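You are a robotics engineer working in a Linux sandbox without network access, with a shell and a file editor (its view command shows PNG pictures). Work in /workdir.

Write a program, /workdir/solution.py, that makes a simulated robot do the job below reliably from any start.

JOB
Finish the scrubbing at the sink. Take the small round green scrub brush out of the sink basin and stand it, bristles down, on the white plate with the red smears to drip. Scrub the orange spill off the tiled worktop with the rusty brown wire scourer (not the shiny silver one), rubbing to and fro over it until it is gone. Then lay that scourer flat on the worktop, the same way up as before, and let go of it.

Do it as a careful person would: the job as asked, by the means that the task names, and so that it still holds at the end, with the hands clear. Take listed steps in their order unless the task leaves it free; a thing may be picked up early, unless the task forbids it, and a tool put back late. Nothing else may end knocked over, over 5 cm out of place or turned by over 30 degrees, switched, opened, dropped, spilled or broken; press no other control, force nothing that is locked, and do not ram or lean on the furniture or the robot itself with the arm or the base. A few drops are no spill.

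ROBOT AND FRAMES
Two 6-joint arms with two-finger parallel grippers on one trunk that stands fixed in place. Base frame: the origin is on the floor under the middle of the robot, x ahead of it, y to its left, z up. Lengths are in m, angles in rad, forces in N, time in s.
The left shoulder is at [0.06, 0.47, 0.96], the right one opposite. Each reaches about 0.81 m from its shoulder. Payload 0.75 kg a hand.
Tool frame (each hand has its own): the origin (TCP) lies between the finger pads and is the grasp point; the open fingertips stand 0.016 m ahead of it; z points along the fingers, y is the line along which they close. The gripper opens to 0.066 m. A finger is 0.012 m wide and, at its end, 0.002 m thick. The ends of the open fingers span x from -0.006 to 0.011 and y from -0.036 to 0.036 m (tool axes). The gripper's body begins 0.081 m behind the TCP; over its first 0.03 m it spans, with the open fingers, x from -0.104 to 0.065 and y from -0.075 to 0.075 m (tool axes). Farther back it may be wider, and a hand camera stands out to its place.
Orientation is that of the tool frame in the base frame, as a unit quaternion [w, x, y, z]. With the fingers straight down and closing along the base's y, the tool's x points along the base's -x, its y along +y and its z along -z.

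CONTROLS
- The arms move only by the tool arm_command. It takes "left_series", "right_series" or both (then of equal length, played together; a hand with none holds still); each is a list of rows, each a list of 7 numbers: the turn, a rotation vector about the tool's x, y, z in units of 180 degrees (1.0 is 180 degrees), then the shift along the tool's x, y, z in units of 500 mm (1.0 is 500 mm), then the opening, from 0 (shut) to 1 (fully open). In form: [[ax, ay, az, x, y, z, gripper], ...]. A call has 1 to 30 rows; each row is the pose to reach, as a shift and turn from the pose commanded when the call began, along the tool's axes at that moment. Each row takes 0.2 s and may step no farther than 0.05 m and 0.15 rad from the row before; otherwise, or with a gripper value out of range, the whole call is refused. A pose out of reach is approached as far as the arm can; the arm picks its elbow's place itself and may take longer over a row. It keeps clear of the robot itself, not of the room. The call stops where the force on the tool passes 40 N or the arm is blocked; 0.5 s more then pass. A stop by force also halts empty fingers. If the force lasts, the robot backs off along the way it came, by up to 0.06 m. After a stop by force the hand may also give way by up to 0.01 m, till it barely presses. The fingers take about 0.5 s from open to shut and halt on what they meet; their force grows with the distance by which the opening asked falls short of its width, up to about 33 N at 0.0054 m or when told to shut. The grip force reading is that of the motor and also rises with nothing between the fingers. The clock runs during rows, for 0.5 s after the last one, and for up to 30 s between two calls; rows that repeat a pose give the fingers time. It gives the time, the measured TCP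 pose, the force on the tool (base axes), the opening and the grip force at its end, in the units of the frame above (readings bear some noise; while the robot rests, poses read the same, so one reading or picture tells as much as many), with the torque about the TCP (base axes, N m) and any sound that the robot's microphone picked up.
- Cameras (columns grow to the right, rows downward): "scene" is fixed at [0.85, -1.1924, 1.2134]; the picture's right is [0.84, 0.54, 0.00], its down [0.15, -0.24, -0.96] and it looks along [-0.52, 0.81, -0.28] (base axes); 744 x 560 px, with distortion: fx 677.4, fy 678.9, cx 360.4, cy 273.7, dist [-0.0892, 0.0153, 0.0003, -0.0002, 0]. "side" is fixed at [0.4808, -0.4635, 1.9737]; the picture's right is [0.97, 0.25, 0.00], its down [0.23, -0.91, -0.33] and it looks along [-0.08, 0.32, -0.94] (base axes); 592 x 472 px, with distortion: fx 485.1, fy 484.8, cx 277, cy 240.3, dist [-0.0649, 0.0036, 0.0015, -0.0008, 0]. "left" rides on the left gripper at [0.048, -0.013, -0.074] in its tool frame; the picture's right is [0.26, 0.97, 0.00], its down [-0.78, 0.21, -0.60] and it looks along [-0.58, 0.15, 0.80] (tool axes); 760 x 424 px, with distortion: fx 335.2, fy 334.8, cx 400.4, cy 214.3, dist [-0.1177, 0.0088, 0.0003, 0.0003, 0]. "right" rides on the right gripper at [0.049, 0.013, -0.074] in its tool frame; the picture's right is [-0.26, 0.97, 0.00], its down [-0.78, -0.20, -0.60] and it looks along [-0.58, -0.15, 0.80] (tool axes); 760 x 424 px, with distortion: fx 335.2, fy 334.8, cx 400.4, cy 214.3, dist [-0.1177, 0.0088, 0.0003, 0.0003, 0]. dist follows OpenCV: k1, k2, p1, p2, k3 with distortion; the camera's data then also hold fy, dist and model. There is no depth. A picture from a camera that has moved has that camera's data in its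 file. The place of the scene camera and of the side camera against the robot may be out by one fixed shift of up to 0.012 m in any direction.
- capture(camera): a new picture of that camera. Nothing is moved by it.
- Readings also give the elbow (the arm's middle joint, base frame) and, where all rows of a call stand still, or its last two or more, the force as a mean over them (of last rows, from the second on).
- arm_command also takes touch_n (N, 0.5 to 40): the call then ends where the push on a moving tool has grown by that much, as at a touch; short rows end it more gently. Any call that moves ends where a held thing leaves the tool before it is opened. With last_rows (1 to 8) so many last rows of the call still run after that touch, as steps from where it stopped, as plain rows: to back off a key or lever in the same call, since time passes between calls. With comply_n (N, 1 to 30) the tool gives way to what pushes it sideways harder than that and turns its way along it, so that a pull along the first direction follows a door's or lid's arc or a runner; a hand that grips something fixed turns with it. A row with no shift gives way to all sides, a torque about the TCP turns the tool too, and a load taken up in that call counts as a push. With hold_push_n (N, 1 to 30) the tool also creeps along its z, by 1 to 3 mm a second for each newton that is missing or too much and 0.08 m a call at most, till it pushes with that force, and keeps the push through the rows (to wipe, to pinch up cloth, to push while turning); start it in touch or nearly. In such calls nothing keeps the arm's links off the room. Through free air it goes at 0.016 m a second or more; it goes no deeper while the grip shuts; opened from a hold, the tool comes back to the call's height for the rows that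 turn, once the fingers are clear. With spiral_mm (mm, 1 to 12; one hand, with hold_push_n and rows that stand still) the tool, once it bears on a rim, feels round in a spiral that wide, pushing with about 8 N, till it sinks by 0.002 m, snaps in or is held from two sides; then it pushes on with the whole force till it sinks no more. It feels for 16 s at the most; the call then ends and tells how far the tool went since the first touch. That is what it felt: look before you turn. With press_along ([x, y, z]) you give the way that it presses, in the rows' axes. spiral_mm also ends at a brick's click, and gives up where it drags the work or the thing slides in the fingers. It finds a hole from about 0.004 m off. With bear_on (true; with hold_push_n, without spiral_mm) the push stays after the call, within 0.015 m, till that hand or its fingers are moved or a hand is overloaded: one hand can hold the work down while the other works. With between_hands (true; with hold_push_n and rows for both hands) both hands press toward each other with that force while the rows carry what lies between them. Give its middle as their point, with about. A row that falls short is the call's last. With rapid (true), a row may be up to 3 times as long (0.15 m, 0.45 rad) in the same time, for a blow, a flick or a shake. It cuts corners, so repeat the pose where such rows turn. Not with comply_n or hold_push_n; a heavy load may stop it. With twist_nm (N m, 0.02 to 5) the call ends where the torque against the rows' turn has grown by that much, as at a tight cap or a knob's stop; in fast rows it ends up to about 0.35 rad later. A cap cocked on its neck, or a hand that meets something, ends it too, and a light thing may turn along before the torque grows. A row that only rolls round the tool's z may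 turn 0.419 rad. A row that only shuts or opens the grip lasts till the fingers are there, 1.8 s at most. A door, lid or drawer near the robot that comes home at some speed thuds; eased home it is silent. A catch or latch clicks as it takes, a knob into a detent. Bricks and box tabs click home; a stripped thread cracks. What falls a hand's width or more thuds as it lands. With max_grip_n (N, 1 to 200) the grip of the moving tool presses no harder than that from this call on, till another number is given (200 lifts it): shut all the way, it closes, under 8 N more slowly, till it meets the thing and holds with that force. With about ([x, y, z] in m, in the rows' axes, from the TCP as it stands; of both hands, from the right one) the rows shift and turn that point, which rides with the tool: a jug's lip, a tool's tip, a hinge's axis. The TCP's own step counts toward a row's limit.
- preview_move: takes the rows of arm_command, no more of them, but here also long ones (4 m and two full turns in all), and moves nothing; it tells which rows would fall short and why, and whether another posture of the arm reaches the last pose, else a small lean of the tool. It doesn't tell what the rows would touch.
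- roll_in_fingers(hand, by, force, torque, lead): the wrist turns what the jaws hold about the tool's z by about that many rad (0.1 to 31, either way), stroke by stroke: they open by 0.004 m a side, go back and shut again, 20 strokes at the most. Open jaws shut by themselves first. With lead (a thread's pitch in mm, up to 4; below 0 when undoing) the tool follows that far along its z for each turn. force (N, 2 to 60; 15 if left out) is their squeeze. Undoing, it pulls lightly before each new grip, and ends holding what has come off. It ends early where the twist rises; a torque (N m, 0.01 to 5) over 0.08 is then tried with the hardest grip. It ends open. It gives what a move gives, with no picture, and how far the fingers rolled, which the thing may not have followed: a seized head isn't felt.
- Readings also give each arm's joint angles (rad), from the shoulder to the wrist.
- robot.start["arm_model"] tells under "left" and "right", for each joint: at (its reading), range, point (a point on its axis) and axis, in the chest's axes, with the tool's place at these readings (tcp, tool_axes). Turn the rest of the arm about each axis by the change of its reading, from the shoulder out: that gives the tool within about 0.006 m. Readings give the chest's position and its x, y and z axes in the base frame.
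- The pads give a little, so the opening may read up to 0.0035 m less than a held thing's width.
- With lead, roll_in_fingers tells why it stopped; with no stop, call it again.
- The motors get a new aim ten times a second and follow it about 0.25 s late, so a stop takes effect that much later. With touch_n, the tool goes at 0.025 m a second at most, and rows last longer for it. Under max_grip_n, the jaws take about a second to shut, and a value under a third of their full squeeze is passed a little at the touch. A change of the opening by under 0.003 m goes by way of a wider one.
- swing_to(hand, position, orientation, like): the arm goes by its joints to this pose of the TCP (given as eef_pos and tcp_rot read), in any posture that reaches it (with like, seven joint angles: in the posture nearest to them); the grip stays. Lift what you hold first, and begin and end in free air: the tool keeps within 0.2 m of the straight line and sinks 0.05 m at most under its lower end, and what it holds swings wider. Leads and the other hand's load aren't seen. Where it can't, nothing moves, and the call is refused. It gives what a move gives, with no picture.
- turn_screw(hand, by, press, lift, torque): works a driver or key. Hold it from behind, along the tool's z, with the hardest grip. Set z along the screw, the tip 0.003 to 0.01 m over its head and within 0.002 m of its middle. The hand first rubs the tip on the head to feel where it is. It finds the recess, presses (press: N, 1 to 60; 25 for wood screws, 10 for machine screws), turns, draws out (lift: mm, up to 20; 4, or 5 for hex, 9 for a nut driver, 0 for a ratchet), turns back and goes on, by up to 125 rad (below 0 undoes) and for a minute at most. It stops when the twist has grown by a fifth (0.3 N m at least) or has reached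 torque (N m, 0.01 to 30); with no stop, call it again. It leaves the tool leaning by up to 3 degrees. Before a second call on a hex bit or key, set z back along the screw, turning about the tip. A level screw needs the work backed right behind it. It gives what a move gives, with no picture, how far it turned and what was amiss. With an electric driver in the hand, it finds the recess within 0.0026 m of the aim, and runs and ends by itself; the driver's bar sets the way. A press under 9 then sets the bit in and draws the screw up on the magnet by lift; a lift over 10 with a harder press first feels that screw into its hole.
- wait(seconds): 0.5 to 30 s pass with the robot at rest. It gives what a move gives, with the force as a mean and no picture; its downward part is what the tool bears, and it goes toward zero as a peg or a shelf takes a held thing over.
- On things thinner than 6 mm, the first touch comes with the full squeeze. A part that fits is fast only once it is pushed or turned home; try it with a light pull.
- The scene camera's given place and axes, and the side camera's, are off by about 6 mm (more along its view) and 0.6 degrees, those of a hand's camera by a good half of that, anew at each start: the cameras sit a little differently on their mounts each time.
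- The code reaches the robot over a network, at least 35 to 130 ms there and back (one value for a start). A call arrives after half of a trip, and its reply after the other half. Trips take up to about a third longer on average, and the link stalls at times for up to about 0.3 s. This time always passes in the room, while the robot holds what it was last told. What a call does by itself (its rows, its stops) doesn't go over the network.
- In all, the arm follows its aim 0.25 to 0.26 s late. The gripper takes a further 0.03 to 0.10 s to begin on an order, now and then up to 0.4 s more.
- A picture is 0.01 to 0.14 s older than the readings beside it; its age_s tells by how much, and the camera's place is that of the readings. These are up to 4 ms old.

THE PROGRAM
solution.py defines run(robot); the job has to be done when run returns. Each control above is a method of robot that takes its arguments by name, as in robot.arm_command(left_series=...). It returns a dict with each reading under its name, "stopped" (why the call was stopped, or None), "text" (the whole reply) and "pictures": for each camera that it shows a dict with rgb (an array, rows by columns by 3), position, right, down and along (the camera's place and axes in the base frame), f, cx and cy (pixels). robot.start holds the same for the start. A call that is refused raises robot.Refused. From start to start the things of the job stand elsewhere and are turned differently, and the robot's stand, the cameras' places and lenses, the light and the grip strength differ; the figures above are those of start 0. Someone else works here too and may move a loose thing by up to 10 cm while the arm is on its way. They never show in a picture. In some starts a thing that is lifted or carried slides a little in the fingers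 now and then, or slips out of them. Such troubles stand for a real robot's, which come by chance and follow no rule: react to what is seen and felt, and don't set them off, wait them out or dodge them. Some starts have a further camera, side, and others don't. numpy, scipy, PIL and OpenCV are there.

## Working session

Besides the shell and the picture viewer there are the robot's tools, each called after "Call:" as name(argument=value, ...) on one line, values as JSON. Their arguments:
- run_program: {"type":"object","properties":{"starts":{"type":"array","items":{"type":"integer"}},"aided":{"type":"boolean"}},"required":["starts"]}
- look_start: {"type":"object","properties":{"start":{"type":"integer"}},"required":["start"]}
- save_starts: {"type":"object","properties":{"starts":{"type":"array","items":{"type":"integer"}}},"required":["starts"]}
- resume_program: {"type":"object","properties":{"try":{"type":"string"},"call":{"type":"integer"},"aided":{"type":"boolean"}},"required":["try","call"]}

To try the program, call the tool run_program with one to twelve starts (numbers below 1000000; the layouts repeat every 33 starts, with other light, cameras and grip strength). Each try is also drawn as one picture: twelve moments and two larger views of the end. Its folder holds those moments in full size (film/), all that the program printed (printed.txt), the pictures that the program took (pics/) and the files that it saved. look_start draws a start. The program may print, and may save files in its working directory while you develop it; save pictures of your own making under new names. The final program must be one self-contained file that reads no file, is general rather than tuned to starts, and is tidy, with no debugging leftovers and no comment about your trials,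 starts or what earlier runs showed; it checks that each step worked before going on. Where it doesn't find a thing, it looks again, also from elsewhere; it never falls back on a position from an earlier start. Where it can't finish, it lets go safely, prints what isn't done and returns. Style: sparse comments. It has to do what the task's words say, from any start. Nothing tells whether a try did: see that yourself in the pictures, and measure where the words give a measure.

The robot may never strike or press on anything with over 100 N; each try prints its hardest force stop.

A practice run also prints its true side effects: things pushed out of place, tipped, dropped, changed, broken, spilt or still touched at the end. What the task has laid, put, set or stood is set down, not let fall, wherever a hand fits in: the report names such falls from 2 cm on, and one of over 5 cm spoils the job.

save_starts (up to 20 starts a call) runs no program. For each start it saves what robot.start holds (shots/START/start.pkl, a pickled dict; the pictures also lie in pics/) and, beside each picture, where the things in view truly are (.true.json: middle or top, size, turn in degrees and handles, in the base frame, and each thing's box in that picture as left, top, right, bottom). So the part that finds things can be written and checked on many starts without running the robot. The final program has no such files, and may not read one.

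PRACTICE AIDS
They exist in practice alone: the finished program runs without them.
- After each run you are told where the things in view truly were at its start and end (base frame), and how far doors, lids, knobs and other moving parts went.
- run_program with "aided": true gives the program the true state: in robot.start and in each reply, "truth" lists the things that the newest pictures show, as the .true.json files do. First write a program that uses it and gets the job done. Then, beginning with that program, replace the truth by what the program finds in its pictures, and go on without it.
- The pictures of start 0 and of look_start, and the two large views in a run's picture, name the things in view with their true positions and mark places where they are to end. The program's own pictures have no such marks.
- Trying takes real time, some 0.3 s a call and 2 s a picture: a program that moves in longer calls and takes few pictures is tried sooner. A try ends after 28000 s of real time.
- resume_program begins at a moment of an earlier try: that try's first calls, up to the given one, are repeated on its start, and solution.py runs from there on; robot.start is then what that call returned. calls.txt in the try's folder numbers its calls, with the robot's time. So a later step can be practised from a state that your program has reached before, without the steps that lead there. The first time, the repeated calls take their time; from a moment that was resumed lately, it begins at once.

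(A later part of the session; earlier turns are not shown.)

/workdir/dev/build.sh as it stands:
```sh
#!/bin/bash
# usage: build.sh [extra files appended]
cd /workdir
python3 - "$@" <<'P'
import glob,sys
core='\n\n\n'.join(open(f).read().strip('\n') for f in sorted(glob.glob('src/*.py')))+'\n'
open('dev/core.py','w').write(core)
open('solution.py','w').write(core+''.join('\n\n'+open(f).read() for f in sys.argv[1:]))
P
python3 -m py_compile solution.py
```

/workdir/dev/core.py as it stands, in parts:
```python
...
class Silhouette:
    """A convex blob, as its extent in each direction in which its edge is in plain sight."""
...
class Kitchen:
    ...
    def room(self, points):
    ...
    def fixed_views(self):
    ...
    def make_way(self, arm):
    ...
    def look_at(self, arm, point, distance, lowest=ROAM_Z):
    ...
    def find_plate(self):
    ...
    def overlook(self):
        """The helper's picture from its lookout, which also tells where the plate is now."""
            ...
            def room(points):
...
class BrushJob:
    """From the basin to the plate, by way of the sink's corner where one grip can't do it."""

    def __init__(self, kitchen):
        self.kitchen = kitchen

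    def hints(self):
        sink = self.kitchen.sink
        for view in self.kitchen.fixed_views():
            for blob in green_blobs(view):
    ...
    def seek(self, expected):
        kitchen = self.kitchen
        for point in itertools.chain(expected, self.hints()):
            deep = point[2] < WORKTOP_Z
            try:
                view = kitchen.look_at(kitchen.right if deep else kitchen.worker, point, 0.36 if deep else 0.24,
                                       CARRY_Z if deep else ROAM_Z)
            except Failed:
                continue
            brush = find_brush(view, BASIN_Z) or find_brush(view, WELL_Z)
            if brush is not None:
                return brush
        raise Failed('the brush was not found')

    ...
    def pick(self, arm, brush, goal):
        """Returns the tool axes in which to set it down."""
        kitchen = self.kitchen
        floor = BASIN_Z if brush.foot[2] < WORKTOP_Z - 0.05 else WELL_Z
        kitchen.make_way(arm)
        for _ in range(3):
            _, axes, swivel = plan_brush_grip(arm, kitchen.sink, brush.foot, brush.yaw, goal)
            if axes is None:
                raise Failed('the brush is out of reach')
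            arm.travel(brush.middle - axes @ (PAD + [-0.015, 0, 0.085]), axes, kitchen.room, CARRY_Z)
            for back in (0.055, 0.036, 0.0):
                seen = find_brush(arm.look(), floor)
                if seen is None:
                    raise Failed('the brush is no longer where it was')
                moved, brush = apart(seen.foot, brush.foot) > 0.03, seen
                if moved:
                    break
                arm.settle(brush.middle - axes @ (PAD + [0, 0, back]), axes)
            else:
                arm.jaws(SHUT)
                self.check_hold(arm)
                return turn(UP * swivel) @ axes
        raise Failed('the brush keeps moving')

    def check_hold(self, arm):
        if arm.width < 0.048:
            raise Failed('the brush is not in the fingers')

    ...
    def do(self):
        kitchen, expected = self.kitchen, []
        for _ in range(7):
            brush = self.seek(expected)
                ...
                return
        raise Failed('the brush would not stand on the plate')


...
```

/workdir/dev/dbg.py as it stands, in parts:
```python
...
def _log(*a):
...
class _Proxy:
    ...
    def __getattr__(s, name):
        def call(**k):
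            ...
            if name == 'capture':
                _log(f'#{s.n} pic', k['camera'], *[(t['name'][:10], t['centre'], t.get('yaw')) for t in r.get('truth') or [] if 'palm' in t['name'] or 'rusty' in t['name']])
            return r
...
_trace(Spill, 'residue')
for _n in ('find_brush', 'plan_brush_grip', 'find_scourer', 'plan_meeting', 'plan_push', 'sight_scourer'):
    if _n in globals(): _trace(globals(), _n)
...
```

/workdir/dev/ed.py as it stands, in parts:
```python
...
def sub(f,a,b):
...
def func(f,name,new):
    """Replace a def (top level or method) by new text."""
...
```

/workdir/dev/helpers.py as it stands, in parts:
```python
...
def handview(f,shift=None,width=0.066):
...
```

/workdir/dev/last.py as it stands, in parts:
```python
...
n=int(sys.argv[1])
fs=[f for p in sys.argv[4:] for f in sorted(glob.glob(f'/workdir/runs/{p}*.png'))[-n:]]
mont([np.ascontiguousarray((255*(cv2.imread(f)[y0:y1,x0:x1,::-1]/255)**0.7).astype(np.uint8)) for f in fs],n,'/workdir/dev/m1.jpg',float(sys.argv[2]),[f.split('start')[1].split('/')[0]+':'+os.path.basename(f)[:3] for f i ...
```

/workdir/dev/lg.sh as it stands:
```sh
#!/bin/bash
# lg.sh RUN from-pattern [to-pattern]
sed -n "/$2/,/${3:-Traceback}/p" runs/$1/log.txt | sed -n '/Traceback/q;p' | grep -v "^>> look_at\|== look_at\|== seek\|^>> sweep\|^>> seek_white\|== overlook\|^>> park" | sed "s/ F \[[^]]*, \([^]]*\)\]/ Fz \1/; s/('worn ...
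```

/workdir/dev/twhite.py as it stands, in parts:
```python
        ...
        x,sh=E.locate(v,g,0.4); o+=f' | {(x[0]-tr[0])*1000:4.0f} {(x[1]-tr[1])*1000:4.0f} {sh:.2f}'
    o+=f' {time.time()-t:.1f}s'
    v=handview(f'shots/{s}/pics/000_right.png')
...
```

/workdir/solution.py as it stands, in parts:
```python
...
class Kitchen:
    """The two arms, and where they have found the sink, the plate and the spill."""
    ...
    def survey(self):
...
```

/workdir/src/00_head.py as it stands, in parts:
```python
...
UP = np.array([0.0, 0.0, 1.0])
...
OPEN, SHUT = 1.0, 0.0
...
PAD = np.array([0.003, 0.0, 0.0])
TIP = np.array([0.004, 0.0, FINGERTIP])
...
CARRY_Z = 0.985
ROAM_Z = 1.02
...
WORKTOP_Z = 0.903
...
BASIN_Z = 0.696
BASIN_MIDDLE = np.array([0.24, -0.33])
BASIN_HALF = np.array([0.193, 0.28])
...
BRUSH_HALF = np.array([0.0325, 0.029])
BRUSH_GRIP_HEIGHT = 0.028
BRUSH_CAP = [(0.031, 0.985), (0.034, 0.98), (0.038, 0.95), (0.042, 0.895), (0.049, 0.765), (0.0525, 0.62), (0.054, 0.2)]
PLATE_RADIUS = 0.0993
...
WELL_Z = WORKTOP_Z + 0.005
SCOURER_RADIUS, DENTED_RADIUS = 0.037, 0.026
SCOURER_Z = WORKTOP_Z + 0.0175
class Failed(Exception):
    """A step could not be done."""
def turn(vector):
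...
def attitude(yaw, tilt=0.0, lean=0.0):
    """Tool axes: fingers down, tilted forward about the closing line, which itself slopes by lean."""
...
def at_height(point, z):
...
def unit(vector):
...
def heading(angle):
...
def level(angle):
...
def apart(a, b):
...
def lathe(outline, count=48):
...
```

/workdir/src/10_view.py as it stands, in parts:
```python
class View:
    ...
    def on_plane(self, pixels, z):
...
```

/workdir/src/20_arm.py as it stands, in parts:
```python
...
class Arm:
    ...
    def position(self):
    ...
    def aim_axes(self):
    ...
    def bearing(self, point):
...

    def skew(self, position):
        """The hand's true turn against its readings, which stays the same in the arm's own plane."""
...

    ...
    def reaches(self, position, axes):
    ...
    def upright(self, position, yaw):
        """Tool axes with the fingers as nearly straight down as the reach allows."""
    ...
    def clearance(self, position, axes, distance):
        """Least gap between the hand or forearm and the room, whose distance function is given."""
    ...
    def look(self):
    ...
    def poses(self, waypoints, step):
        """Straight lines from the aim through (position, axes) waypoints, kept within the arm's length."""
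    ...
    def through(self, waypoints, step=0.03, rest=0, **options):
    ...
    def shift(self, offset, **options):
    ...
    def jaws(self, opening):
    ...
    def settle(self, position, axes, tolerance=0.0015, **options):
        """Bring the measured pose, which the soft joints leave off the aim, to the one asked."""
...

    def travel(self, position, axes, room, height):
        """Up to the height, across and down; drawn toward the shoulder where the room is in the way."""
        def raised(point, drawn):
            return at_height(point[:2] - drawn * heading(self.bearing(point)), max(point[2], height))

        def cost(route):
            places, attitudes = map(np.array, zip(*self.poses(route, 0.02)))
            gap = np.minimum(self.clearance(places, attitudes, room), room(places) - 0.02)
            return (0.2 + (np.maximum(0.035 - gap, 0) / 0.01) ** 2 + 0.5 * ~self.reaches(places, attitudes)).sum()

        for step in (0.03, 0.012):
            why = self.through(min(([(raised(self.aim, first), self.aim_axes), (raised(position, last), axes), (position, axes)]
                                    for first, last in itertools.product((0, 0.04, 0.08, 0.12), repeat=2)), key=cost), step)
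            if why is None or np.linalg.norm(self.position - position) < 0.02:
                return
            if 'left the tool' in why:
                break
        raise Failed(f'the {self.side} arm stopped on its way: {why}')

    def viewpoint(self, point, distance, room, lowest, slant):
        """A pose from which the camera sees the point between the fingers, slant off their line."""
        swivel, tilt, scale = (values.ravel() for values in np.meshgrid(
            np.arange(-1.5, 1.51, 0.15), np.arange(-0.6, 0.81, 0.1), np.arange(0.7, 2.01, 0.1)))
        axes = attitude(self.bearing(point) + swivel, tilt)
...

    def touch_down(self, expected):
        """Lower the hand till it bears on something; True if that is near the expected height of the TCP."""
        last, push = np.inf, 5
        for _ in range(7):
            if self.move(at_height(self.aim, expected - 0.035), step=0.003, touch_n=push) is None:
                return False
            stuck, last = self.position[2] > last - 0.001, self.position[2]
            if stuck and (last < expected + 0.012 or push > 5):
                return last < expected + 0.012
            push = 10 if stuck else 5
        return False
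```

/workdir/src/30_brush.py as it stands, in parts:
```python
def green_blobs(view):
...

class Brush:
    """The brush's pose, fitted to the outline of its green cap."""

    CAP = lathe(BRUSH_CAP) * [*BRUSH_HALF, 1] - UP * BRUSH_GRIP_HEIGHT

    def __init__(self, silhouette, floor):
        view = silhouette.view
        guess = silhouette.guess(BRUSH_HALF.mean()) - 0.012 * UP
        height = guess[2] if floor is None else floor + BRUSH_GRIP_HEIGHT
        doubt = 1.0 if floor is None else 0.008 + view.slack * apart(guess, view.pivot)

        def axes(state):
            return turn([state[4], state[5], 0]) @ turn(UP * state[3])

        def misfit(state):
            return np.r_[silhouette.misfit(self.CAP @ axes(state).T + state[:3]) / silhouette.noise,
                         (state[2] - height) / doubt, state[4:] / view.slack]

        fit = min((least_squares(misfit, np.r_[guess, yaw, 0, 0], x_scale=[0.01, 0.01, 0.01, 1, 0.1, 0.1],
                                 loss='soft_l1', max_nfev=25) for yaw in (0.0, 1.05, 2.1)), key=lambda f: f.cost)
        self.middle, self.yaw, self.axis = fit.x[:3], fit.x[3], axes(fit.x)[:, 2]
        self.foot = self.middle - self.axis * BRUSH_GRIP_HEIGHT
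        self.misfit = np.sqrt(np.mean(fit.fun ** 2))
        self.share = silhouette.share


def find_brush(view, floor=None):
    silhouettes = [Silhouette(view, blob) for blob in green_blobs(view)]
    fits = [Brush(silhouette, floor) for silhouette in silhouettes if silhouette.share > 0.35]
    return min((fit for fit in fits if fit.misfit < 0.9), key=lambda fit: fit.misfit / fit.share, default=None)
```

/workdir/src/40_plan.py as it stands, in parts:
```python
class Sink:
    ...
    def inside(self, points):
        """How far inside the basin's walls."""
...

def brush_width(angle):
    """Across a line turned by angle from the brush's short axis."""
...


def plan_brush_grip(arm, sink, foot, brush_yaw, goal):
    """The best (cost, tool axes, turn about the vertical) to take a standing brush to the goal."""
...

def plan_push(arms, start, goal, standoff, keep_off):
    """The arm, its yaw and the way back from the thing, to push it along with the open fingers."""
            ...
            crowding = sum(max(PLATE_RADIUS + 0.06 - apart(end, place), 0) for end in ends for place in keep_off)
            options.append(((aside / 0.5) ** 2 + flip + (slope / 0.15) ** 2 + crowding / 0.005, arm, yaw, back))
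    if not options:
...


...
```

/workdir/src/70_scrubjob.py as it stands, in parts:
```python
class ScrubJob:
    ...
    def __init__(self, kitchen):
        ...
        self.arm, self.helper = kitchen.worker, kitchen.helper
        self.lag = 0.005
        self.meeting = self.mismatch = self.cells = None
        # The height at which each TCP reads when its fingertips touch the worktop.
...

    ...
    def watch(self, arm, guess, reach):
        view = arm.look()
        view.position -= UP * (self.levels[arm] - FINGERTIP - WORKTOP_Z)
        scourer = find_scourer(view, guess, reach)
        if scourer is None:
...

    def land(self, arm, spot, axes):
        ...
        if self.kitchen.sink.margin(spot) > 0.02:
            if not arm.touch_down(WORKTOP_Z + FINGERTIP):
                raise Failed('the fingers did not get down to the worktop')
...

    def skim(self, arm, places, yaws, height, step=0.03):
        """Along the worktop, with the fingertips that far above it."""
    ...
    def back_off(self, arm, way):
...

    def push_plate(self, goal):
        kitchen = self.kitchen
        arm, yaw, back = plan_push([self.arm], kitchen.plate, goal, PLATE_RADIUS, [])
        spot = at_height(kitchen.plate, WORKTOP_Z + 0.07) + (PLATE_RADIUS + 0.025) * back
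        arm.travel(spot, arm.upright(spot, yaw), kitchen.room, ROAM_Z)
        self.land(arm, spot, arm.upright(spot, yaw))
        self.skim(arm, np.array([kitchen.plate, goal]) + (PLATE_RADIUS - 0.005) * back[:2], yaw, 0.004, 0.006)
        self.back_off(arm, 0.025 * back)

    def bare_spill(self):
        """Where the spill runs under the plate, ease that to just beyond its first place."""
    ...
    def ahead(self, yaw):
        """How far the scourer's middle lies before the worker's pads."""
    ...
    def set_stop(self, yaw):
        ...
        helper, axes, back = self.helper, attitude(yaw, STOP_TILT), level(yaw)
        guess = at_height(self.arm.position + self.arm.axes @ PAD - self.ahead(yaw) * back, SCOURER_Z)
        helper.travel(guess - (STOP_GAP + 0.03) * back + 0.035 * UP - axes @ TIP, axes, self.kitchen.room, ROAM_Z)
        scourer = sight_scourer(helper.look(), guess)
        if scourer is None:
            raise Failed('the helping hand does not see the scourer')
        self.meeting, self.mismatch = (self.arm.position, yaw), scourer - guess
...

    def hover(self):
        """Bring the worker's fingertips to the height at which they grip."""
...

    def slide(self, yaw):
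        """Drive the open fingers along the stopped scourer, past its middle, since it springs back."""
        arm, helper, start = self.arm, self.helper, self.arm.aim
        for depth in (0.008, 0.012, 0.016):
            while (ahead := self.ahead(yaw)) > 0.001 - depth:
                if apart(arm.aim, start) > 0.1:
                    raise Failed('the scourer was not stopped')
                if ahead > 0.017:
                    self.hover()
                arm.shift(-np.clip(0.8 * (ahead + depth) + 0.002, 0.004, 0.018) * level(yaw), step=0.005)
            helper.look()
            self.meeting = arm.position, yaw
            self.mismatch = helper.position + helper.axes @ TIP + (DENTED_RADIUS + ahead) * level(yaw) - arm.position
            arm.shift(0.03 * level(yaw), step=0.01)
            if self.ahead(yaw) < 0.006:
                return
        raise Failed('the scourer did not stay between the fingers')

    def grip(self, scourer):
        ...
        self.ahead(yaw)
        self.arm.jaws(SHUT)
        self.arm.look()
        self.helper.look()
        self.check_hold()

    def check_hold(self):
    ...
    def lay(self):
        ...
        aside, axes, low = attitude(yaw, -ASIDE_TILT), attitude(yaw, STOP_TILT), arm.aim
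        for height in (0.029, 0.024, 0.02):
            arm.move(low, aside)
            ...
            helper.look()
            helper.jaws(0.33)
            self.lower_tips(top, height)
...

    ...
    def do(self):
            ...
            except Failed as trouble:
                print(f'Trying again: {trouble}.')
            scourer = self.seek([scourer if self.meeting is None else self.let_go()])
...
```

View /workdir/dev/m1.jpg

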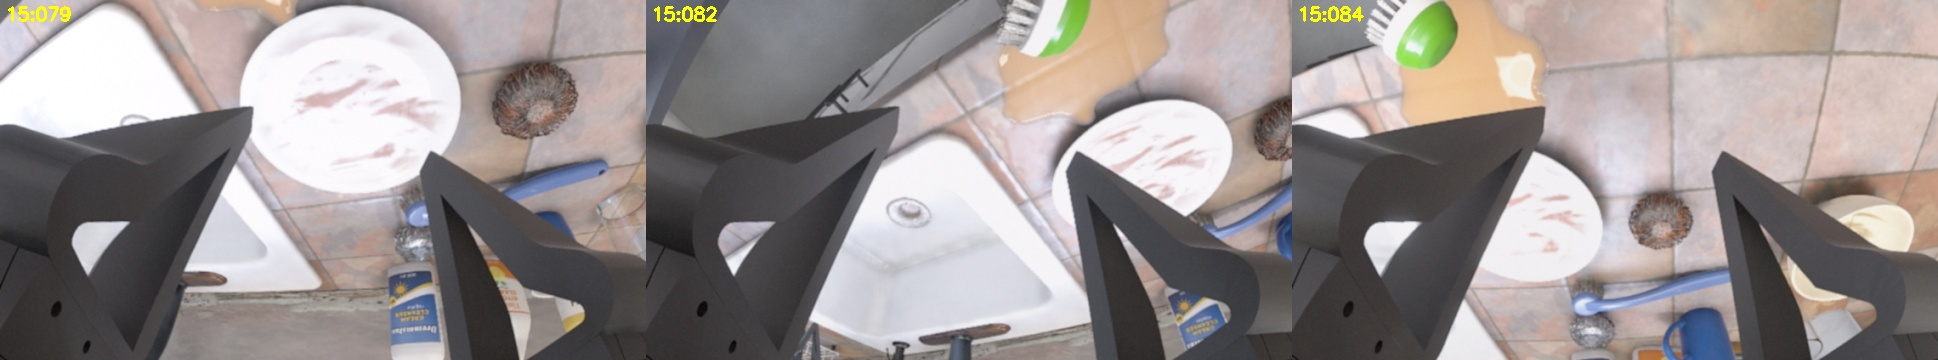

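```bash
cd /workdir/dev; PYTHONPATH=. python3 - <<'P'
from ed import *
f='src/20_arm.py'
func(f,'touch_down','''    def touch_down(self, expected):
        """Lower the hand till it no longer follows; True if that is near the expected height of the TCP."""
        missed = 0.0
        while (height := self.position[2]) > expected - 0.02:
            step = np.clip(0.5 * (height - expected), 0.004, 0.02)
            why = self.shift(-step * UP, step=0.005)
            sunk = height - self.position[2]
            missed = 0.0 if sunk > 0.6 * step else missed + step - sunk
            near = self.position[2] < expected + 0.012
            if why or missed > (0.006 if near else 0.025):
                return near
        return False
''')
sub(f,'''    def skew(self, position):''','''    def swivel(self, position, axes):
        """The hand's yaw, counted from the arm's own plane."""
        return np.angle((axes[..., 1, 1] - 1j * axes[..., 0, 1]) / np.exp(1j * self.bearing(position)))

    def skew(self, position):''')
func(f,'travel','''    def travel(self, position, axes, room, height):
        """Up to the height, across and down; drawn toward the shoulder where the room is in the way."""
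        def route(drawn):
            first, last = (at_height(point[:2] - inward * heading(self.bearing(point)), max(point[2], height))
                           for point, inward in zip((self.aim, position), drawn))
            yaws = [self.bearing(point) + self.swivel(point, frame)
                    for point, frame in ((first, self.aim_axes), (last, axes))]
            unwind = [((first + last) / 2, attitude(np.mean(yaws)))] if np.ptp(yaws) > 2.4 else []
            return [(first, self.aim_axes), *unwind, (last, axes), (position, axes)]

        def cost(waypoints):
            places, attitudes = map(np.array, zip(*self.poses(waypoints, 0.02)))
            gap = np.minimum(self.clearance(places, attitudes, room), room(places) - 0.02)
            return (0.2 + (np.maximum(0.035 - gap, 0) / 0.01) ** 2 + 0.5 * ~self.reaches(places, attitudes)).sum()

        for step in (0.03 if self.opening == OPEN else 0.018, 0.012):
            why = self.through(min(map(route, itertools.product((0, 0.04, 0.08, 0.12), repeat=2)), key=cost), step)
            if why is None or np.linalg.norm(self.position - position) < 0.02:
                return
            if 'left the tool' in why:
                raise Failed(f'the {self.side} hand lost what it held')
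        raise Failed(f'the {self.side} arm stopped on its way: {why}')
''')
func('src/10_view.py','sees','')

f='src/70_scrubjob.py'
func(f,'push_plate','''    def push_plate(self, goal):
        kitchen = self.kitchen
        arm, yaw, back = plan_push([self.arm], kitchen.plate, goal, PLATE_RADIUS, [], blind=True)
        behind = (PLATE_RADIUS + 0.002) * back - attitude(yaw) @ TIP
        spot = at_height(kitchen.plate + behind[:2], WORKTOP_Z + 0.07) + 0.025 * back
        arm.travel(spot, arm.upright(spot, yaw), kitchen.room, ROAM_Z)
        self.land(arm, spot, arm.upright(spot, yaw))
        self.skim(arm, np.array([kitchen.plate, goal]) + behind[:2], yaw, 0.004, 0.006)
        self.back_off(arm, 0.025 * back)
''')
func(f,'slide','''    def slide(self, yaw):
        """Drive the open fingers along the stopped scourer, past its middle, since it springs back."""
        arm, helper, start = self.arm, self.helper, self.arm.aim
        for depth in (0.0045, 0.009, 0.014):
            while (ahead := self.ahead(yaw)) > -depth:
                if apart(arm.aim, start) > 0.1:
                    raise Failed('the scourer was not stopped')
                if ahead > 0.017:
                    self.hover()
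                arm.shift(-np.clip(0.8 * ahead + 0.002, 0.004, 0.018) * level(yaw), step=0.005)
            self.meeting = arm.position, yaw
            self.mismatch = helper.position + helper.axes @ TIP + (DENTED_RADIUS + ahead) * level(yaw) - arm.position
            arm.shift(0.03 * level(yaw), step=0.01)
            self.seat = self.ahead(yaw)
            if self.seat < 0.006:
                return
        raise Failed('the scourer did not stay between the fingers')
''')
sub(f,'''        self.lag = 0.005
''','''        self.lag, self.seat = 0.005, 0.0
''')
sub(f,'''        self.ahead(yaw)
        self.arm.jaws(SHUT)
        self.arm.look()
        self.helper.look()
''','''        self.arm.jaws(SHUT)
''')
sub(f,'''            arm.look()
            self.check_hold()
            self.lag''','''            self.check_hold()
            self.lag''')
sub(f,'''            arm.look()
            top = at_height(arm.position + self.mismatch, WORKTOP_Z + 0.07)''','''            top = at_height(arm.position + self.mismatch + (0.006 - self.seat) * level(yaw), WORKTOP_Z + 0.07)''')
sub(f,'''            helper.look()
            helper.jaws(0.33)''','''            helper.jaws(0.33)''')
sub(f,'(0.029, 0.024, 0.02)','(0.026, 0.022, 0.018)')
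sub('src/00_head.py','0.037, 0.026','0.037, 0.031')

f='src/40_plan.py'
sub(f,'def plan_push(arms, start, goal, standoff, keep_off):','def plan_push(arms, start, goal, standoff, keep_off, blind=False):')
sub(f,'''            options.append(((aside / 0.5) ** 2 + flip + (slope / 0.15) ** 2 + crowding / 0.005, arm, yaw, back))''',
'''            awkward = abs(arm.swivel(ends[0], attitudes[0])) / 10 if blind else flip
            options.append(((aside / 0.5) ** 2 + awkward + (slope / 0.15) ** 2 + crowding / 0.005, arm, yaw, back))''')
func(f,'brush_width','''def rightings(brush, axes):
    """The tool's axes, turned so as to stand the brush up; one that is upside down is first laid on its side."""
    if brush.axis[2] < -0.7:
        return [turn(sign * 1.45 * axes[:, 1]) @ axes for sign in (1, -1)]
    if brush.upright:
        return [axes]
    return [turn(unit(np.cross(brush.axis, UP)) * (np.arccos(brush.axis[2]) - short)) @ axes for short in (0.1, 0.3)]
''')
func(f,'plan_brush_grip','''def plan_brush_grip(arm, sink, brush, goal):
    """The best (cost, tool axes at the brush, tool axes at the goal) to take the brush there."""
    swivel, tilt, lean = (np.radians(values.ravel()) for values in np.meshgrid(
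        np.arange(-135, 136, 5), np.arange(-45, 56, 5), np.arange(-15, 16, 5)))
    axes = attitude(arm.bearing(brush.middle) + swivel, tilt, lean)
    stations = [brush.middle - back * axes[..., 2] for back in (0.0, 0.06)]
    gap = np.min([arm.clearance(station, axes, sink.distance) for station in stations], axis=0)
    reached = np.all([arm.reaches(station, axes) for station in stations], axis=0)
    closing = axes[..., 1] @ (turn(UP * brush.yaw) if brush.upright else brush.axes)
    width = 2 * np.linalg.norm(unit(closing[:, :2]) * BRUSH_HALF, axis=1)
    cost = ((width - 2 * BRUSH_HALF[1]) / 0.001 + (np.hypot(lean, closing[:, 2]) / 0.18) ** 2 + (swivel / 1.6) ** 2
            + (np.maximum(0.035 - gap, 0) / 0.011) ** 2 + ((tilt - 0.3) / 0.55) ** 2)
    picks = np.flatnonzero(reached & (gap > 0.002) & (np.abs(closing[:, 2]) < (0.27 if brush.upright else 0.06)))
    grip, turns = goal + UP * BRUSH_GRIP_HEIGHT, turn(UP * np.radians(np.arange(0, 360, 5))[:, None])
    for pick in picks[np.argsort(cost[picks])]:
        for ends in (turns @ righted for righted in rightings(brush, axes[pick])):
            ends = ends[arm.reaches(grip, ends) & arm.reaches(grip + 0.03 * UP, ends)
                        & (arm.clearance(grip, ends, sink.distance) > (0.02 if goal[2] < WORKTOP_Z else 0.0))]
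            if len(ends):
                return cost[pick], axes[pick], ends[np.argmin(np.abs(arm.swivel(grip, ends)))]
    return np.inf, None, None
''')

f='src/30_brush.py'
s=open('/workdir/'+f).read(); s=s[:s.index('class Brush')]+'''class Brush:
    """The brush's pose, fitted to the outline of its green cap; tipped is 0, or a quarter or half turn."""

    CAP = lathe(BRUSH_CAP) * [*BRUSH_HALF, 1] - UP * BRUSH_GRIP_HEIGHT
    NORMALS = unit(CAP / np.r_[BRUSH_HALF, 0.027] ** 2)

    def __init__(self, silhouette, floor, tipped):
        view = silhouette.view
        guess = silhouette.guess(BRUSH_HALF.mean())
        doubt = 0.008 + view.slack * apart(guess, view.pivot)

        def axes(state):
            return turn([state[4], state[5], 0]) @ turn(UP * state[3]) @ turn([tipped + state[6], 0, 0])

        def misfit(state):
            frame = axes(state)
            facing = (unit((view.position - state[:3]) @ frame - self.CAP) * self.NORMALS).sum(1)
            cap = self.CAP[facing > min(-0.1, facing.max() - 0.1)] if tipped else self.CAP
            return np.r_[silhouette.misfit(cap @ frame.T + state[:3]) / silhouette.noise,
                         (state[2] - floor - BRUSH_GRIP_HEIGHT) / doubt, state[4:6] / view.slack,
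                         state[6] / (0.1 if tipped else 0.01)]

        def fitted(yaw):
            state = np.r_[guess, yaw, 0, 0, 0]
            state[:3] -= 0.012 * axes(state)[:, 2]
            return least_squares(misfit, state, x_scale=[0.01] * 3 + [1] + [0.1] * 3, loss='soft_l1', max_nfev=25)

        fit = min(map(fitted, np.arange(0, 6 if tipped else 3, np.pi / 3)), key=lambda fit: fit.cost)
        self.middle, self.yaw, self.axes = fit.x[:3], fit.x[3], axes(fit.x)
        self.axis, self.upright, self.floor = self.axes[:, 2], not tipped, floor
        self.misfit = np.sqrt(np.mean(fit.fun ** 2))
        self.share = silhouette.share


def find_brush(view, floors):
    silhouettes = [Silhouette(view, blob) for blob in green_blobs(view)]
    fits = [Brush(silhouette, floor, tipped) for silhouette in silhouettes for floor in floors
            for tipped in (0, np.pi / 2, np.pi) if silhouette.share > (0.6 if tipped else 0.35)
            and abs(silhouette.guess(BRUSH_HALF.mean())[2] - floor - 0.03) < 0.1]
    return min((fit for fit in fits if fit.misfit < 0.9), default=None,
               key=lambda fit: (fit.misfit + (0 if fit.upright else 0.12)) / fit.share)
'''
open('/workdir/'+f,'w').write(s)
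P
cat > ../src/60_brushjob.py <<'P'
class BrushJob:
    """From the basin to the plate, by way of the sink's corner where one grip can't do it."""

    def __init__(self, kitchen):
        self.kitchen = kitchen

    def floor_under(self, point):
        return BASIN_Z if self.kitchen.sink.inside(point) > 0 else WELL_Z

    def glimpses(self, view):
        """Where the green things in a picture would lie in the basin or near the plate."""
        kitchen = self.kitchen
        for blob in green_blobs(view):
            deep, high = (view.on_plane(np.argwhere(blob).mean(0)[::-1], z + 0.04)[0] for z in (BASIN_Z, WORKTOP_Z))
            if kitchen.sink.inside(deep) > -0.03:
                yield deep
            elif kitchen.sink.inside(high) < 0 and apart(high, kitchen.plate) < 0.45:
                yield high

    def hints(self):
        kitchen = self.kitchen
        for view in kitchen.fixed_views():
            yield from self.glimpses(view)
        for quarter in ([-1, 1], [1, 1], [-1, -1], [1, -1]):
            yield at_height(kitchen.sink.corner + BASIN_MIDDLE + 0.5 * BASIN_HALF * quarter, BASIN_Z + 0.04)
        for offset in ([0, 0], [-0.17, -0.1], [-0.17, 0.15]):
            yield at_height(kitchen.plate + offset, WORKTOP_Z + 0.04)

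    def seek(self, expected):
        kitchen, hints, tried = self.kitchen, self.hints(), []
        while (point := expected.pop() if expected else next(hints, None)) is not None:
            tried.append(point)
            try:
                view = (kitchen.look_at(kitchen.right, point, 0.36, CARRY_Z) if point[2] < WORKTOP_Z
                        else kitchen.look_at(kitchen.worker, point, 0.24))
            except Failed:
                continue
            brush = find_brush(view, (BASIN_Z, WELL_Z))
            fresh = [place for place in self.glimpses(view) if np.linalg.norm(place - tried, axis=1).min() > 0.06]
            if brush is not None and (brush.share > 0.9 or not fresh):
                return brush
            expected += fresh
        raise Failed('the brush was not found')

    def choose(self, brush):
        """The arm to take it with, and where to."""
        kitchen, sink = self.kitchen, self.kitchen.sink
        options = [(0, kitchen.worker, at_height(kitchen.plate, WELL_Z))]
        if brush.upright:
            options += [(3 if brush.floor == BASIN_Z else 50, kitchen.right, sink.ledge)]
        elif brush.floor == BASIN_Z:
            options += [(-3, kitchen.right, at_height(sink.corner + BASIN_MIDDLE + offset, BASIN_Z))
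                        for offset in ([0.03, 0.1], [0.03, -0.1], [0.08, 0])]
        else:
            options += [(50, arm, at_height(brush.middle, WORKTOP_Z)) for arm in (kitchen.worker, kitchen.helper)]
        return min(options, key=lambda option: option[0] + plan_brush_grip(option[1], sink, brush, option[2])[0])[1:]

    def pick(self, arm, brush, goal):
        """Returns the tool axes in which to set it down."""
        kitchen = self.kitchen
        kitchen.make_way(arm)
        for _ in range(3):
            _, axes, end = plan_brush_grip(arm, kitchen.sink, brush, goal)
            if axes is None:
                raise Failed('the brush is out of reach')
            planned = brush
            arm.travel(brush.middle - axes @ (PAD + [-0.015, 0, 0.085]), axes, kitchen.room, CARRY_Z)
            for back in (0.055, 0.036, 0.0):
                brush = find_brush(arm.look(), [planned.floor])
                if brush is None:
                    raise Failed('the brush is no longer where it was')
                if apart(brush.middle, planned.middle) > 0.03 or brush.axis @ planned.axis < 0.96:
                    break
                arm.settle(brush.middle - axes @ (PAD + [0, 0, back]), axes)
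            else:
                arm.jaws(SHUT)
                self.check_hold(arm)
                return end
        raise Failed('the brush keeps moving')

    def check_hold(self, arm):
        if arm.width < 0.045:
            raise Failed('the brush is not in the fingers')

    def carry(self, arm, goal, axes):
        grip = goal + UP * BRUSH_GRIP_HEIGHT - axes @ PAD
        height = CARRY_Z if max(goal[2], arm.position[2]) > BASIN_Z + 0.1 else BASIN_Z + 0.08
        arm.travel(at_height(grip, height), axes, self.kitchen.room, height)
        self.check_hold(arm)
        arm.settle(grip + 0.028 * UP, axes, 0.004)
        self.check_hold(arm)

    def centre_over_plate(self, arm, axes):
        kitchen = self.kitchen
        for _ in range(3):
            kitchen.overlook()
            if apart(arm.position + arm.axes @ PAD, kitchen.plate) < 0.015:
                return
            self.carry(arm, at_height(kitchen.plate, WELL_Z), axes)

    def put(self, arm):
        """Stand it, if it is held, on what is under it, and draw the open fingers back."""
        if arm.opening == SHUT and arm.width > 0.03:
            arm.touch_down(self.floor_under(arm.position) + BRUSH_GRIP_HEIGHT)
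        arm.jaws(OPEN)
        arm.shift(-arm.aim_axes[:, 2] * 0.07, step=0.012)

    def is_done(self, brush):
        kitchen = self.kitchen
        if not brush.upright or apart(brush.middle, kitchen.plate) > 0.05:
            return False
        brush = find_brush(kitchen.find_plate(), [WELL_Z])
        return brush is not None and brush.upright and apart(brush.middle, kitchen.plate) < 0.035

    def do(self):
        brush = self.seek([])
        for _ in range(10):
            arm, goal = self.choose(brush)
            try:
                axes = self.pick(arm, brush, goal)
                self.carry(arm, goal, axes)
                if goal[2] == WELL_Z:
                    self.centre_over_plate(arm, axes)
            except Failed as trouble:
                print(f'Trying again: {trouble}.')
            last = arm.position if arm.opening == SHUT else brush.middle
            self.put(arm)
            brush = self.seek([at_height(last, self.floor_under(last) + BRUSH_GRIP_HEIGHT)])
            if self.is_done(brush):
                return
        raise Failed('the brush would not stand on the plate')
P
cd /workdir; dev/build.sh dev/dbg.py; python3 dev/flake.py
cat > dev/tb.py <<'P'
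from helpers import *
import sys,time,glob
from multiprocessing import Pool
def one(f):
    v=handview(f); out=[]
    t=time.time()
    for b in green_blobs(v):
        s=Silhouette(v,b)
        for floor in (BASIN_Z,WELL_Z):
            if s.share>0.35 and abs(s.guess(.0307)[2]-floor-.03)<.1:
                fs=[Brush(s,floor,t_) for t_ in (0,np.pi/2,np.pi)]
                if min(x.misfit for x in fs)<1.2:
                    b_=min(fs,key=lambda x:x.misfit+.12*(not x.upright))
                    out.append(f'sh{s.share:.2f} r{s.half_angle*335:.0f} '+' '.join(f'{x.misfit:.2f}' for x in fs)+f' {b_.middle.round(3)} {b_.axis.round(2) if not b_.upright else ""}')
    return f.split('runs/')[1].replace('/pics/',':')[:-4]+' '+' | '.join(out)+f' {time.time()-t:.1f}s' if out else None
fs=[f for p in sys.argv[1:] for f in sorted(glob.glob(f'/workdir/runs/{p}*.png')) if 'left' in f or 'right' in f]
for r in Pool(4).map(one,fs):
    if r: print(r)
P
cd dev; python3 tb.py 029_start15/pics/ 029_start32/pics/
```

```text
undefined {}
unused []
long [402, 1165, 1299, 1377]
029_start15:018_right sh1.00 r25 0.15 1.25 5.59 [ 0.593 -0.127  0.72 ]  0.4s
029_start15:021_right sh1.00 r59 0.17 2.07 10.01 [ 0.6   -0.141  0.723]  0.5s
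029_start15:025_right sh1.00 r73 0.26 2.05 3.49 [ 0.6   -0.141  0.723]  0.5s
029_start15:029_right sh1.00 r85 0.49 2.18 3.34 [ 0.6   -0.141  0.723]  0.5s
029_start15:045_left sh1.00 r43 0.24 1.03 5.61 [ 0.476 -0.018  0.935]  0.4s
029_start15:048_left sh1.00 r56 0.27 2.16 2.50 [ 0.465 -0.024  0.934]  0.2s
029_start15:052_left sh1.00 r74 0.27 2.83 2.63 [ 0.466 -0.023  0.936]  0.4s
029_start15:056_left sh1.00 r81 0.42 2.33 2.60 [ 0.467 -0.018  0.936]  0.5s
029_start15:082_left sh0.56 r36 4.94 0.84 2.69 [0.405 0.154 0.899] [0.77 0.63 0.  ] 0.4s
029_start15:084_left sh0.81 r34 4.43 0.62 12.99 [0.387 0.142 0.917] [ 0.77  0.64 -0.03] 0.5s
029_start32:018_right sh1.00 r29 0.16 1.37 6.62 [ 0.64  -0.401  0.728]  0.4s
029_start32:021_right sh1.00 r57 0.18 1.23 9.88 [ 0.651 -0.418  0.725]  0.4s
029_start32:025_right sh1.00 r75 0.23 1.89 11.01 [ 0.651 -0.418  0.726]  0.4s
029_start32:028_right sh1.00 r87 0.22 2.07 2.97 [ 0.651 -0.419  0.725]  0.5s
029_start32:039_left sh1.00 r15 3.13 1.19 4.74 [ 0.633 -0.273  0.834] [-0.96 -0.26  0.1 ] 0.9s
029_start32:057_right sh1.00 r41 0.18 1.51 8.56 [ 0.543 -0.084  0.933]  0.2s
029_start32:059_right sh1.00 r58 0.19 2.08 3.36 [ 0.547 -0.088  0.934]  0.5s
029_start32:064_right sh1.00 r76 0.17 2.09 3.16 [ 0.549 -0.09   0.936]  0.5s
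029_start32:067_right sh1.00 r87 0.20 2.07 3.12 [ 0.549 -0.09   0.936]  0.3s
029_start32:077_left sh1.00 r15 2.98 1.16 4.52 [ 0.641 -0.284  0.83 ] [-0.96 -0.22  0.14] 0.7s
029_start32:087_right sh1.00 r44 0.16 2.06 7.90 [ 0.544 -0.078  0.933]  0.3s
029_start32:091_left sh1.00 r25 0.20 1.09 2.82 [ 0.531 -0.081  0.927]  0.2s
```

```bash
cd /workdir; sed -i "s/t.get('yaw')) for t in/t.get('yaw'), t.get('tilt')) for t in/" dev/dbg.py
cat > dev/e9.py <<'P'
def _run(robot):
    k=Kitchen(robot); k.survey(); job=BrushJob(k)
    rng=np.random.default_rng(int(abs(k.left.position[0])*1e6))
    for trial in range(3):
        brush=job.seek([] if trial==0 else [at_height(k.plate,WELL_Z+.03)])
        if trial==0: arm,goal=k.right,at_height(k.sink.corner+BASIN_MIDDLE+[0.03,rng.uniform(-.05,.15)],BASIN_Z)
        else: arm,goal=k.worker,at_height(k.plate,WELL_Z)
        job.pick(arm,brush,goal)
        t0=np.arccos(-arm.axes[2,2])
        ax=attitude(arm.bearing(goal)+rng.uniform(-.9,.9),t0-1.1 if trial==0 else t0+1.0)
        try: arm.travel(goal+[-0.06*(trial==0),0,0.075],ax,k.room,CARRY_Z if trial else BASIN_Z+0.1)
        except Failed as e: _log('setup',e)
        arm.jaws(OPEN); arm.shift(0.05*UP)
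        _log('>> TRIAL',trial)
        job.do()
P
cat > dev/lb.sh <<'P'
#!/bin/bash
# brush log, compact
sed -n "/$2/,/${3:-Traceback}/p" runs/$1/log.txt | grep -v "^>> look_at\|== look_at\|== seek\|^>> seek_white\|== overlook\|^>> park\|== pick\|glimpses\|floor_under\|^>> choose\|^>> is_done\|find_plate\|== locate" | sed "s/('worn rusty[^)]*)//; s/ F \[[^]]*, \([^]]*\)\]/ Fz \1/; s/('palm scrub', /B/; s/, / /g; s/\b0\././g; s/Brush{middle=/{/; s/ axes=<[^>]*>//; s/ yaw=[^ ]*//; s/ axis=[^]]*\] upright=True//; s/ upright=False//; s/ floor=[^ ]*//; s/ lag [^]]*\]//; s/ t[0-9.]* \[/ [/; s/^#[0-9]* //; s/ *== find_brush/ fb/; s/misfit=/m/; s/share=/s/; s/ *== plan_brush_grip/ plan/;s/^>> pick \([a-z]*\) {[^}]*}/>> pick \1/" | awk '/^pic/{sub(/^pic /,""); printf " | %s", $0; next} /^ (fb|plan)/{printf "%s",$0; next} /^[lr] n[1-3] .*w .06[56]/{next} {printf "\n%s", $0}' | sed 's/  */ /g' | cut -c1-220; echo
P
chmod +x dev/lb.sh; sed -i "s/s\/, None)\/\/;/s\/, None, [0-9.None]*)\/\/;/" dev/lg.sh; dev/build.sh dev/dbg.py dev/e9.py; tail -3 solution.py
```

```text
        arm.jaws(OPEN); arm.shift(0.05*UP)
        _log('>> TRIAL',trial)
        job.do()
```

Call:
run_program(starts=[32,15,2,8], aided=true)

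```text
start 32: the program ran to its end; ended at 65 s after 50 calls; force stops 0; side effects: brush tipped; brush was dropped, not set down; palm scrub brush was let fall 7 cm into its place; picture: runs/030_start32/film.png
truly, at the start (base frame, m): palm scrub brush middle [0.649, -0.415, 0.723], turned 32.0 degrees; side plate middle [0.55, -0.08, 0.913], turned -90.0 degrees; worn rusty scourer middle [0.393, 0.157, 0.92], turned 139.0 degrees; tiled worktop top [0.62, 0.57, 0.903], turned -90.0 degrees; top drawer middle [0.552, 0.12, 0.767], slid to 0.0 (shut 0.0, open 0.64); cereal bowl middle [0.6, 0.3, 0.937], turned -90.0 degrees; dish brush middle [0.685, 0.075, 0.923], turned -86.0 degrees
truly, at the end (base frame, m): palm scrub brush middle [0.555, -0.48, 0.725], turned -118.0 degrees; side plate middle [0.55, -0.08, 0.913], turned -90.0 degrees; worn rusty scourer middle [0.393, 0.157, 0.92], turned 139.0 degrees; tiled worktop top [0.62, 0.57, 0.903], turned -90.0 degrees; rubber sink stopper middle [0.37, 0.55, 0.917], turned -90.0 degrees; sponge middle [0.4, 0.75, 0.919]; cereal bowl middle [0.6, 0.3, 0.937], turned -90.0 degrees; dish brush middle [0.685, 0.075, 0.923], turned -86.0 degrees; top drawer middle [0.552, 0.12, 0.767], slid to 0.0 (shut 0.0, open 0.64)
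truly, parts that move: top drawer slides from 0 (shut) to 640 (open) mm: 0 at the start, 0 to 0 on the way, 0 at the end; cream cleanser flip lid turns from 0 (shut) to 150 (open) degrees: -0 at the start, -0 to -0 on the way, -0 at the end; tap spout turns from 0 (shut) to 55 (open) degrees: 0 at the start, 0 to 0 on the way, 0 at the end; temperature knob turns from 0 (shut) to 80 (open) degrees: -0 at the start, -0 to -0 on the way, -0 at the end; tap lever turns from 0 (shut) to 28 (open) degrees: 0 at the start, 0 to 0 on the way, 0 at the end; soap pump slides from 0 (shut) to 13 (open) mm: -0 at the start, -0 to -0 on the way, -0 at the end; left sink cupboard door turns from 0 (shut) to 88 (open) degrees: 0 at the start, 0 to 0 on the way, 0 at the end; dispenser neck turns from 0 (shut) to 60 (open) degrees: 0 at the start, 0 to 0 on the way, 0 at the end

real 91 s; failures: ['the brush was not found']

start 15: the program ran to its end; ended at 331 s after 273 calls; force stops 0; side effects: brush tipped; palm scrub brush was let fall 3 cm into its place; picture: runs/030_start15/film.png
truly, at the start (base frame, m): palm scrub brush middle [0.598, -0.141, 0.723], turned 63.0 degrees; side plate middle [0.6, 0.17, 0.913], turned -90.0 degrees; worn rusty scourer middle [0.613, 0.335, 0.92], turned -151.0 degrees; tiled worktop top [0.67, 0.82, 0.903], turned -90.0 degrees
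truly, at the end (base frame, m): palm scrub brush middle [0.714, -0.219, 0.725], turned -49.0 degrees; side plate middle [0.6, 0.17, 0.913], turned -90.0 degrees; worn rusty scourer middle [0.613, 0.335, 0.92], turned -151.0 degrees; temperature knob middle [0.92, -0.363, 1.018], turned to -0.0 degrees (shut 0.0, open 80.0); soap pump middle [0.916, -0.505, 0.961], slid to -0.0 (shut 0.0, open 0.013); tap lever middle [0.925, -0.373, 1.05], turned to 0.0 degrees (shut 0.0, open 28.0); dispenser neck middle [0.92, -0.507, 0.942], turned to 0.0 degrees (shut 0.0, open 60.0); tap spout middle [0.81, -0.3, 1.256], turned to 0.0 degrees (shut 0.0, open 55.0); mesh sink strainer middle [0.683, -0.319, 0.683], turned -90.0 degrees; dish brush middle [0.735, 0.325, 0.923], turned -86.0 degrees
truly, parts that move: top drawer slides from 0 (shut) to 640 (open) mm: 0 at the start, 0 to 0 on the way, 0 at the end; cream cleanser flip lid turns from 0 (shut) to 150 (open) degrees: -0 at the start, -0 to -0 on the way, -0 at the end; tap spout turns from 0 (shut) to 55 (open) degrees: 0 at the start, 0 to 0 on the way, 0 at the end; temperature knob turns from 0 (shut) to 80 (open) degrees: -0 at the start, -0 to -0 on the way, -0 at the end; tap lever turns from 0 (shut) to 28 (open) degrees: 0 at the start, 0 to 0 on the way, 0 at the end; soap pump slides from 0 (shut) to 13 (open) mm: -0 at the start, -0 to -0 on the way, -0 at the end; dispenser neck turns from 0 (shut) to 60 (open) degrees: 0 at the start, 0 to 0 on the way, 0 at the end
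Trying again: the brush is out of reach.
Trying again: the brush is out of reach.
Trying again: the brush is out of reach.
Trying again: the brush is out of reach.
Trying again: the brush is out of reach.
Trying again: the brush is out of reach.
Trying again: the brush is out of reach.
Trying again: the brush is out of reach.
Trying again: the brush is out of reach.
Trying again: the brush is out of reach.

real 533 s; failures: ['the brush is out of reach', 'the brush would not stand on the plate', 'the right arm stopped on its way: out of reach']

start 2: the program ran to its end; ended at 235 s after 190 calls; force stops 0; side effects: none; picture: runs/030_start2/film.png
truly, at the start (base frame, m): palm scrub brush middle [0.7, -0.432, 0.723], turned 153.0 degrees; side plate middle [0.55, -0.08, 0.913], turned -90.0 degrees; worn rusty scourer middle [0.373, 0.2, 0.92], turned -106.0 degrees; tiled worktop top [0.62, 0.57, 0.903], turned -90.0 degrees; top drawer middle [0.552, 0.12, 0.767], slid to 0.0 (shut 0.0, open 0.64); dish brush middle [0.685, 0.075, 0.923], turned -86.0 degrees; cereal bowl middle [0.6, 0.3, 0.937], turned -90.0 degrees
truly, at the end (base frame, m): palm scrub brush middle [0.557, -0.073, 0.936], turned 36.0 degrees; side plate middle [0.55, -0.08, 0.913], turned -90.0 degrees; worn rusty scourer middle [0.373, 0.2, 0.92], turned -106.0 degrees; tiled worktop top [0.62, 0.57, 0.903], turned -90.0 degrees; rubber sink stopper middle [0.37, 0.55, 0.917], turned -90.0 degrees; dish brush middle [0.685, 0.075, 0.923], turned -86.0 degrees; sponge middle [0.4, 0.75, 0.919]; steel scourer middle [0.78, -0.03, 0.92], turned -90.0 degrees; cereal bowl middle [0.6, 0.3, 0.937], turned -90.0 degrees; top drawer middle [0.552,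 0.12, 0.767], slid to 0.0 (shut 0.0, open 0.64); cream cleanser flip lid middle [0.89, -0.05, 1.113], turned to -0.0 degrees (shut 0.0, open 150.0); mug middle [0.785, 0.13, 0.95], turned -120.0 degrees; cream cleanser middle [0.89, -0.05, 1.006], turned -80.0 degrees
truly, parts that move: top drawer slides from 0 (shut) to 640 (open) mm: 0 at the start, 0 to 0 on the way, 0 at the end; cream cleanser flip lid turns from 0 (shut) to 150 (open) degrees: -0 at the start, -0 to -0 on the way, -0 at the end; tap spout turns from 0 (shut) to 55 (open) degrees: 0 at the start, 0 to 0 on the way, 0 at the end; temperature knob turns from 0 (shut) to 80 (open) degrees: -0 at the start, -0 to -0 on the way, -0 at the end; tap lever turns from 0 (shut) to 28 (open) degrees: 0 at the start, 0 to 0 on the way, 0 at the end; soap pump slides from 0 (shut) to 13 (open) mm: -0 at the start, -0 to -0 on the way, -0 at the end; left sink cupboard door turns from 0 (shut) to 88 (open) degrees: 0 at the start, 0 to 0 on the way, 0 at the end; dispenser neck turns from 0 (shut) to 60 (open) degrees: 0 at the start, 0 to 0 on the way, 0 at the end
real 366 s; failures: []

start 8: the program ran to its end; ended at 63 s after 48 calls; force stops 0; side effects: brush tipped; brush was dropped, not set down; palm scrub brush was let fall 5 cm into its place; picture: runs/030_start8/film.png
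truly, at the start (base frame, m): palm scrub brush middle [0.63, -0.262, 0.723], turned -42.0 degrees; side plate middle [0.55, 0.12, 0.913], turned -90.0 degrees; worn rusty scourer middle [0.325, 0.275, 0.92], turned 93.0 degrees; tiled worktop top [0.62, 0.77, 0.903], turned -90.0 degrees; dish brush middle [0.685, 0.275, 0.923], turned -86.0 degrees
truly, at the end (base frame, m): palm scrub brush middle [0.558, -0.366, 0.723], turned -110.0 degrees; side plate middle [0.55, 0.12, 0.913], turned -90.0 degrees; worn rusty scourer middle [0.325, 0.275, 0.92], turned 93.0 degrees; tiled worktop top [0.62, 0.77, 0.903], turned -90.0 degrees; temperature knob middle [0.87, -0.413, 1.018], turned to -0.0 degrees (shut 0.0, open 80.0); soap pump middle [0.866, -0.555, 0.961], slid to -0.0 (shut 0.0, open 0.013); tap lever middle [0.875, -0.423, 1.05], turned to 0.0 degrees (shut 0.0, open 28.0); dispenser neck middle [0.87, -0.557, 0.942], turned to 0.0 degrees (shut 0.0, open 60.0); tap spout middle [0.76, -0.35, 1.256], turned to 0.0 degrees (shut 0.0, open 55.0); mesh sink strainer middle [0.634, -0.369, 0.684], turned -90.0 degrees; cereal bowl middle [0.6, 0.5, 0.937], turned -90.0 degrees; dish brush middle [0.685, 0.275, 0.923], turned -86.0 degrees; top drawer middle [0.552, 0.32, 0.767], slid to 0.0 (shut 0.0, open 0.64)
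truly, parts that move: top drawer slides from 0 (shut) to 640 (open) mm: 0 at the start, 0 to 0 on the way, 0 at the end; cream cleanser flip lid turns from 0 (shut) to 150 (open) degrees: -0 at the start, -0 to -0 on the way, -0 at the end; tap spout turns from 0 (shut) to 55 (open) degrees: 0 at the start, 0 to 0 on the way, 0 at the end; temperature knob turns from 0 (shut) to 80 (open) degrees: -0 at the start, -0 to -0 on the way, -0 at the end; dispenser neck turns from 0 (shut) to 60 (open) degrees: 0 at the start, 0 to 0 on the way, 0 at the end; soap pump slides from 0 (shut) to 13 (open) mm: -0 at the start, -0 to -0 on the way, -0 at the end; tap lever turns from 0 (shut) to 28 (open) degrees: 0 at the start, 0 to 0 on the way, 0 at the end

real 87 s; failures: ['the brush was not found', 'the right arm stopped on its way: out of reach']
```

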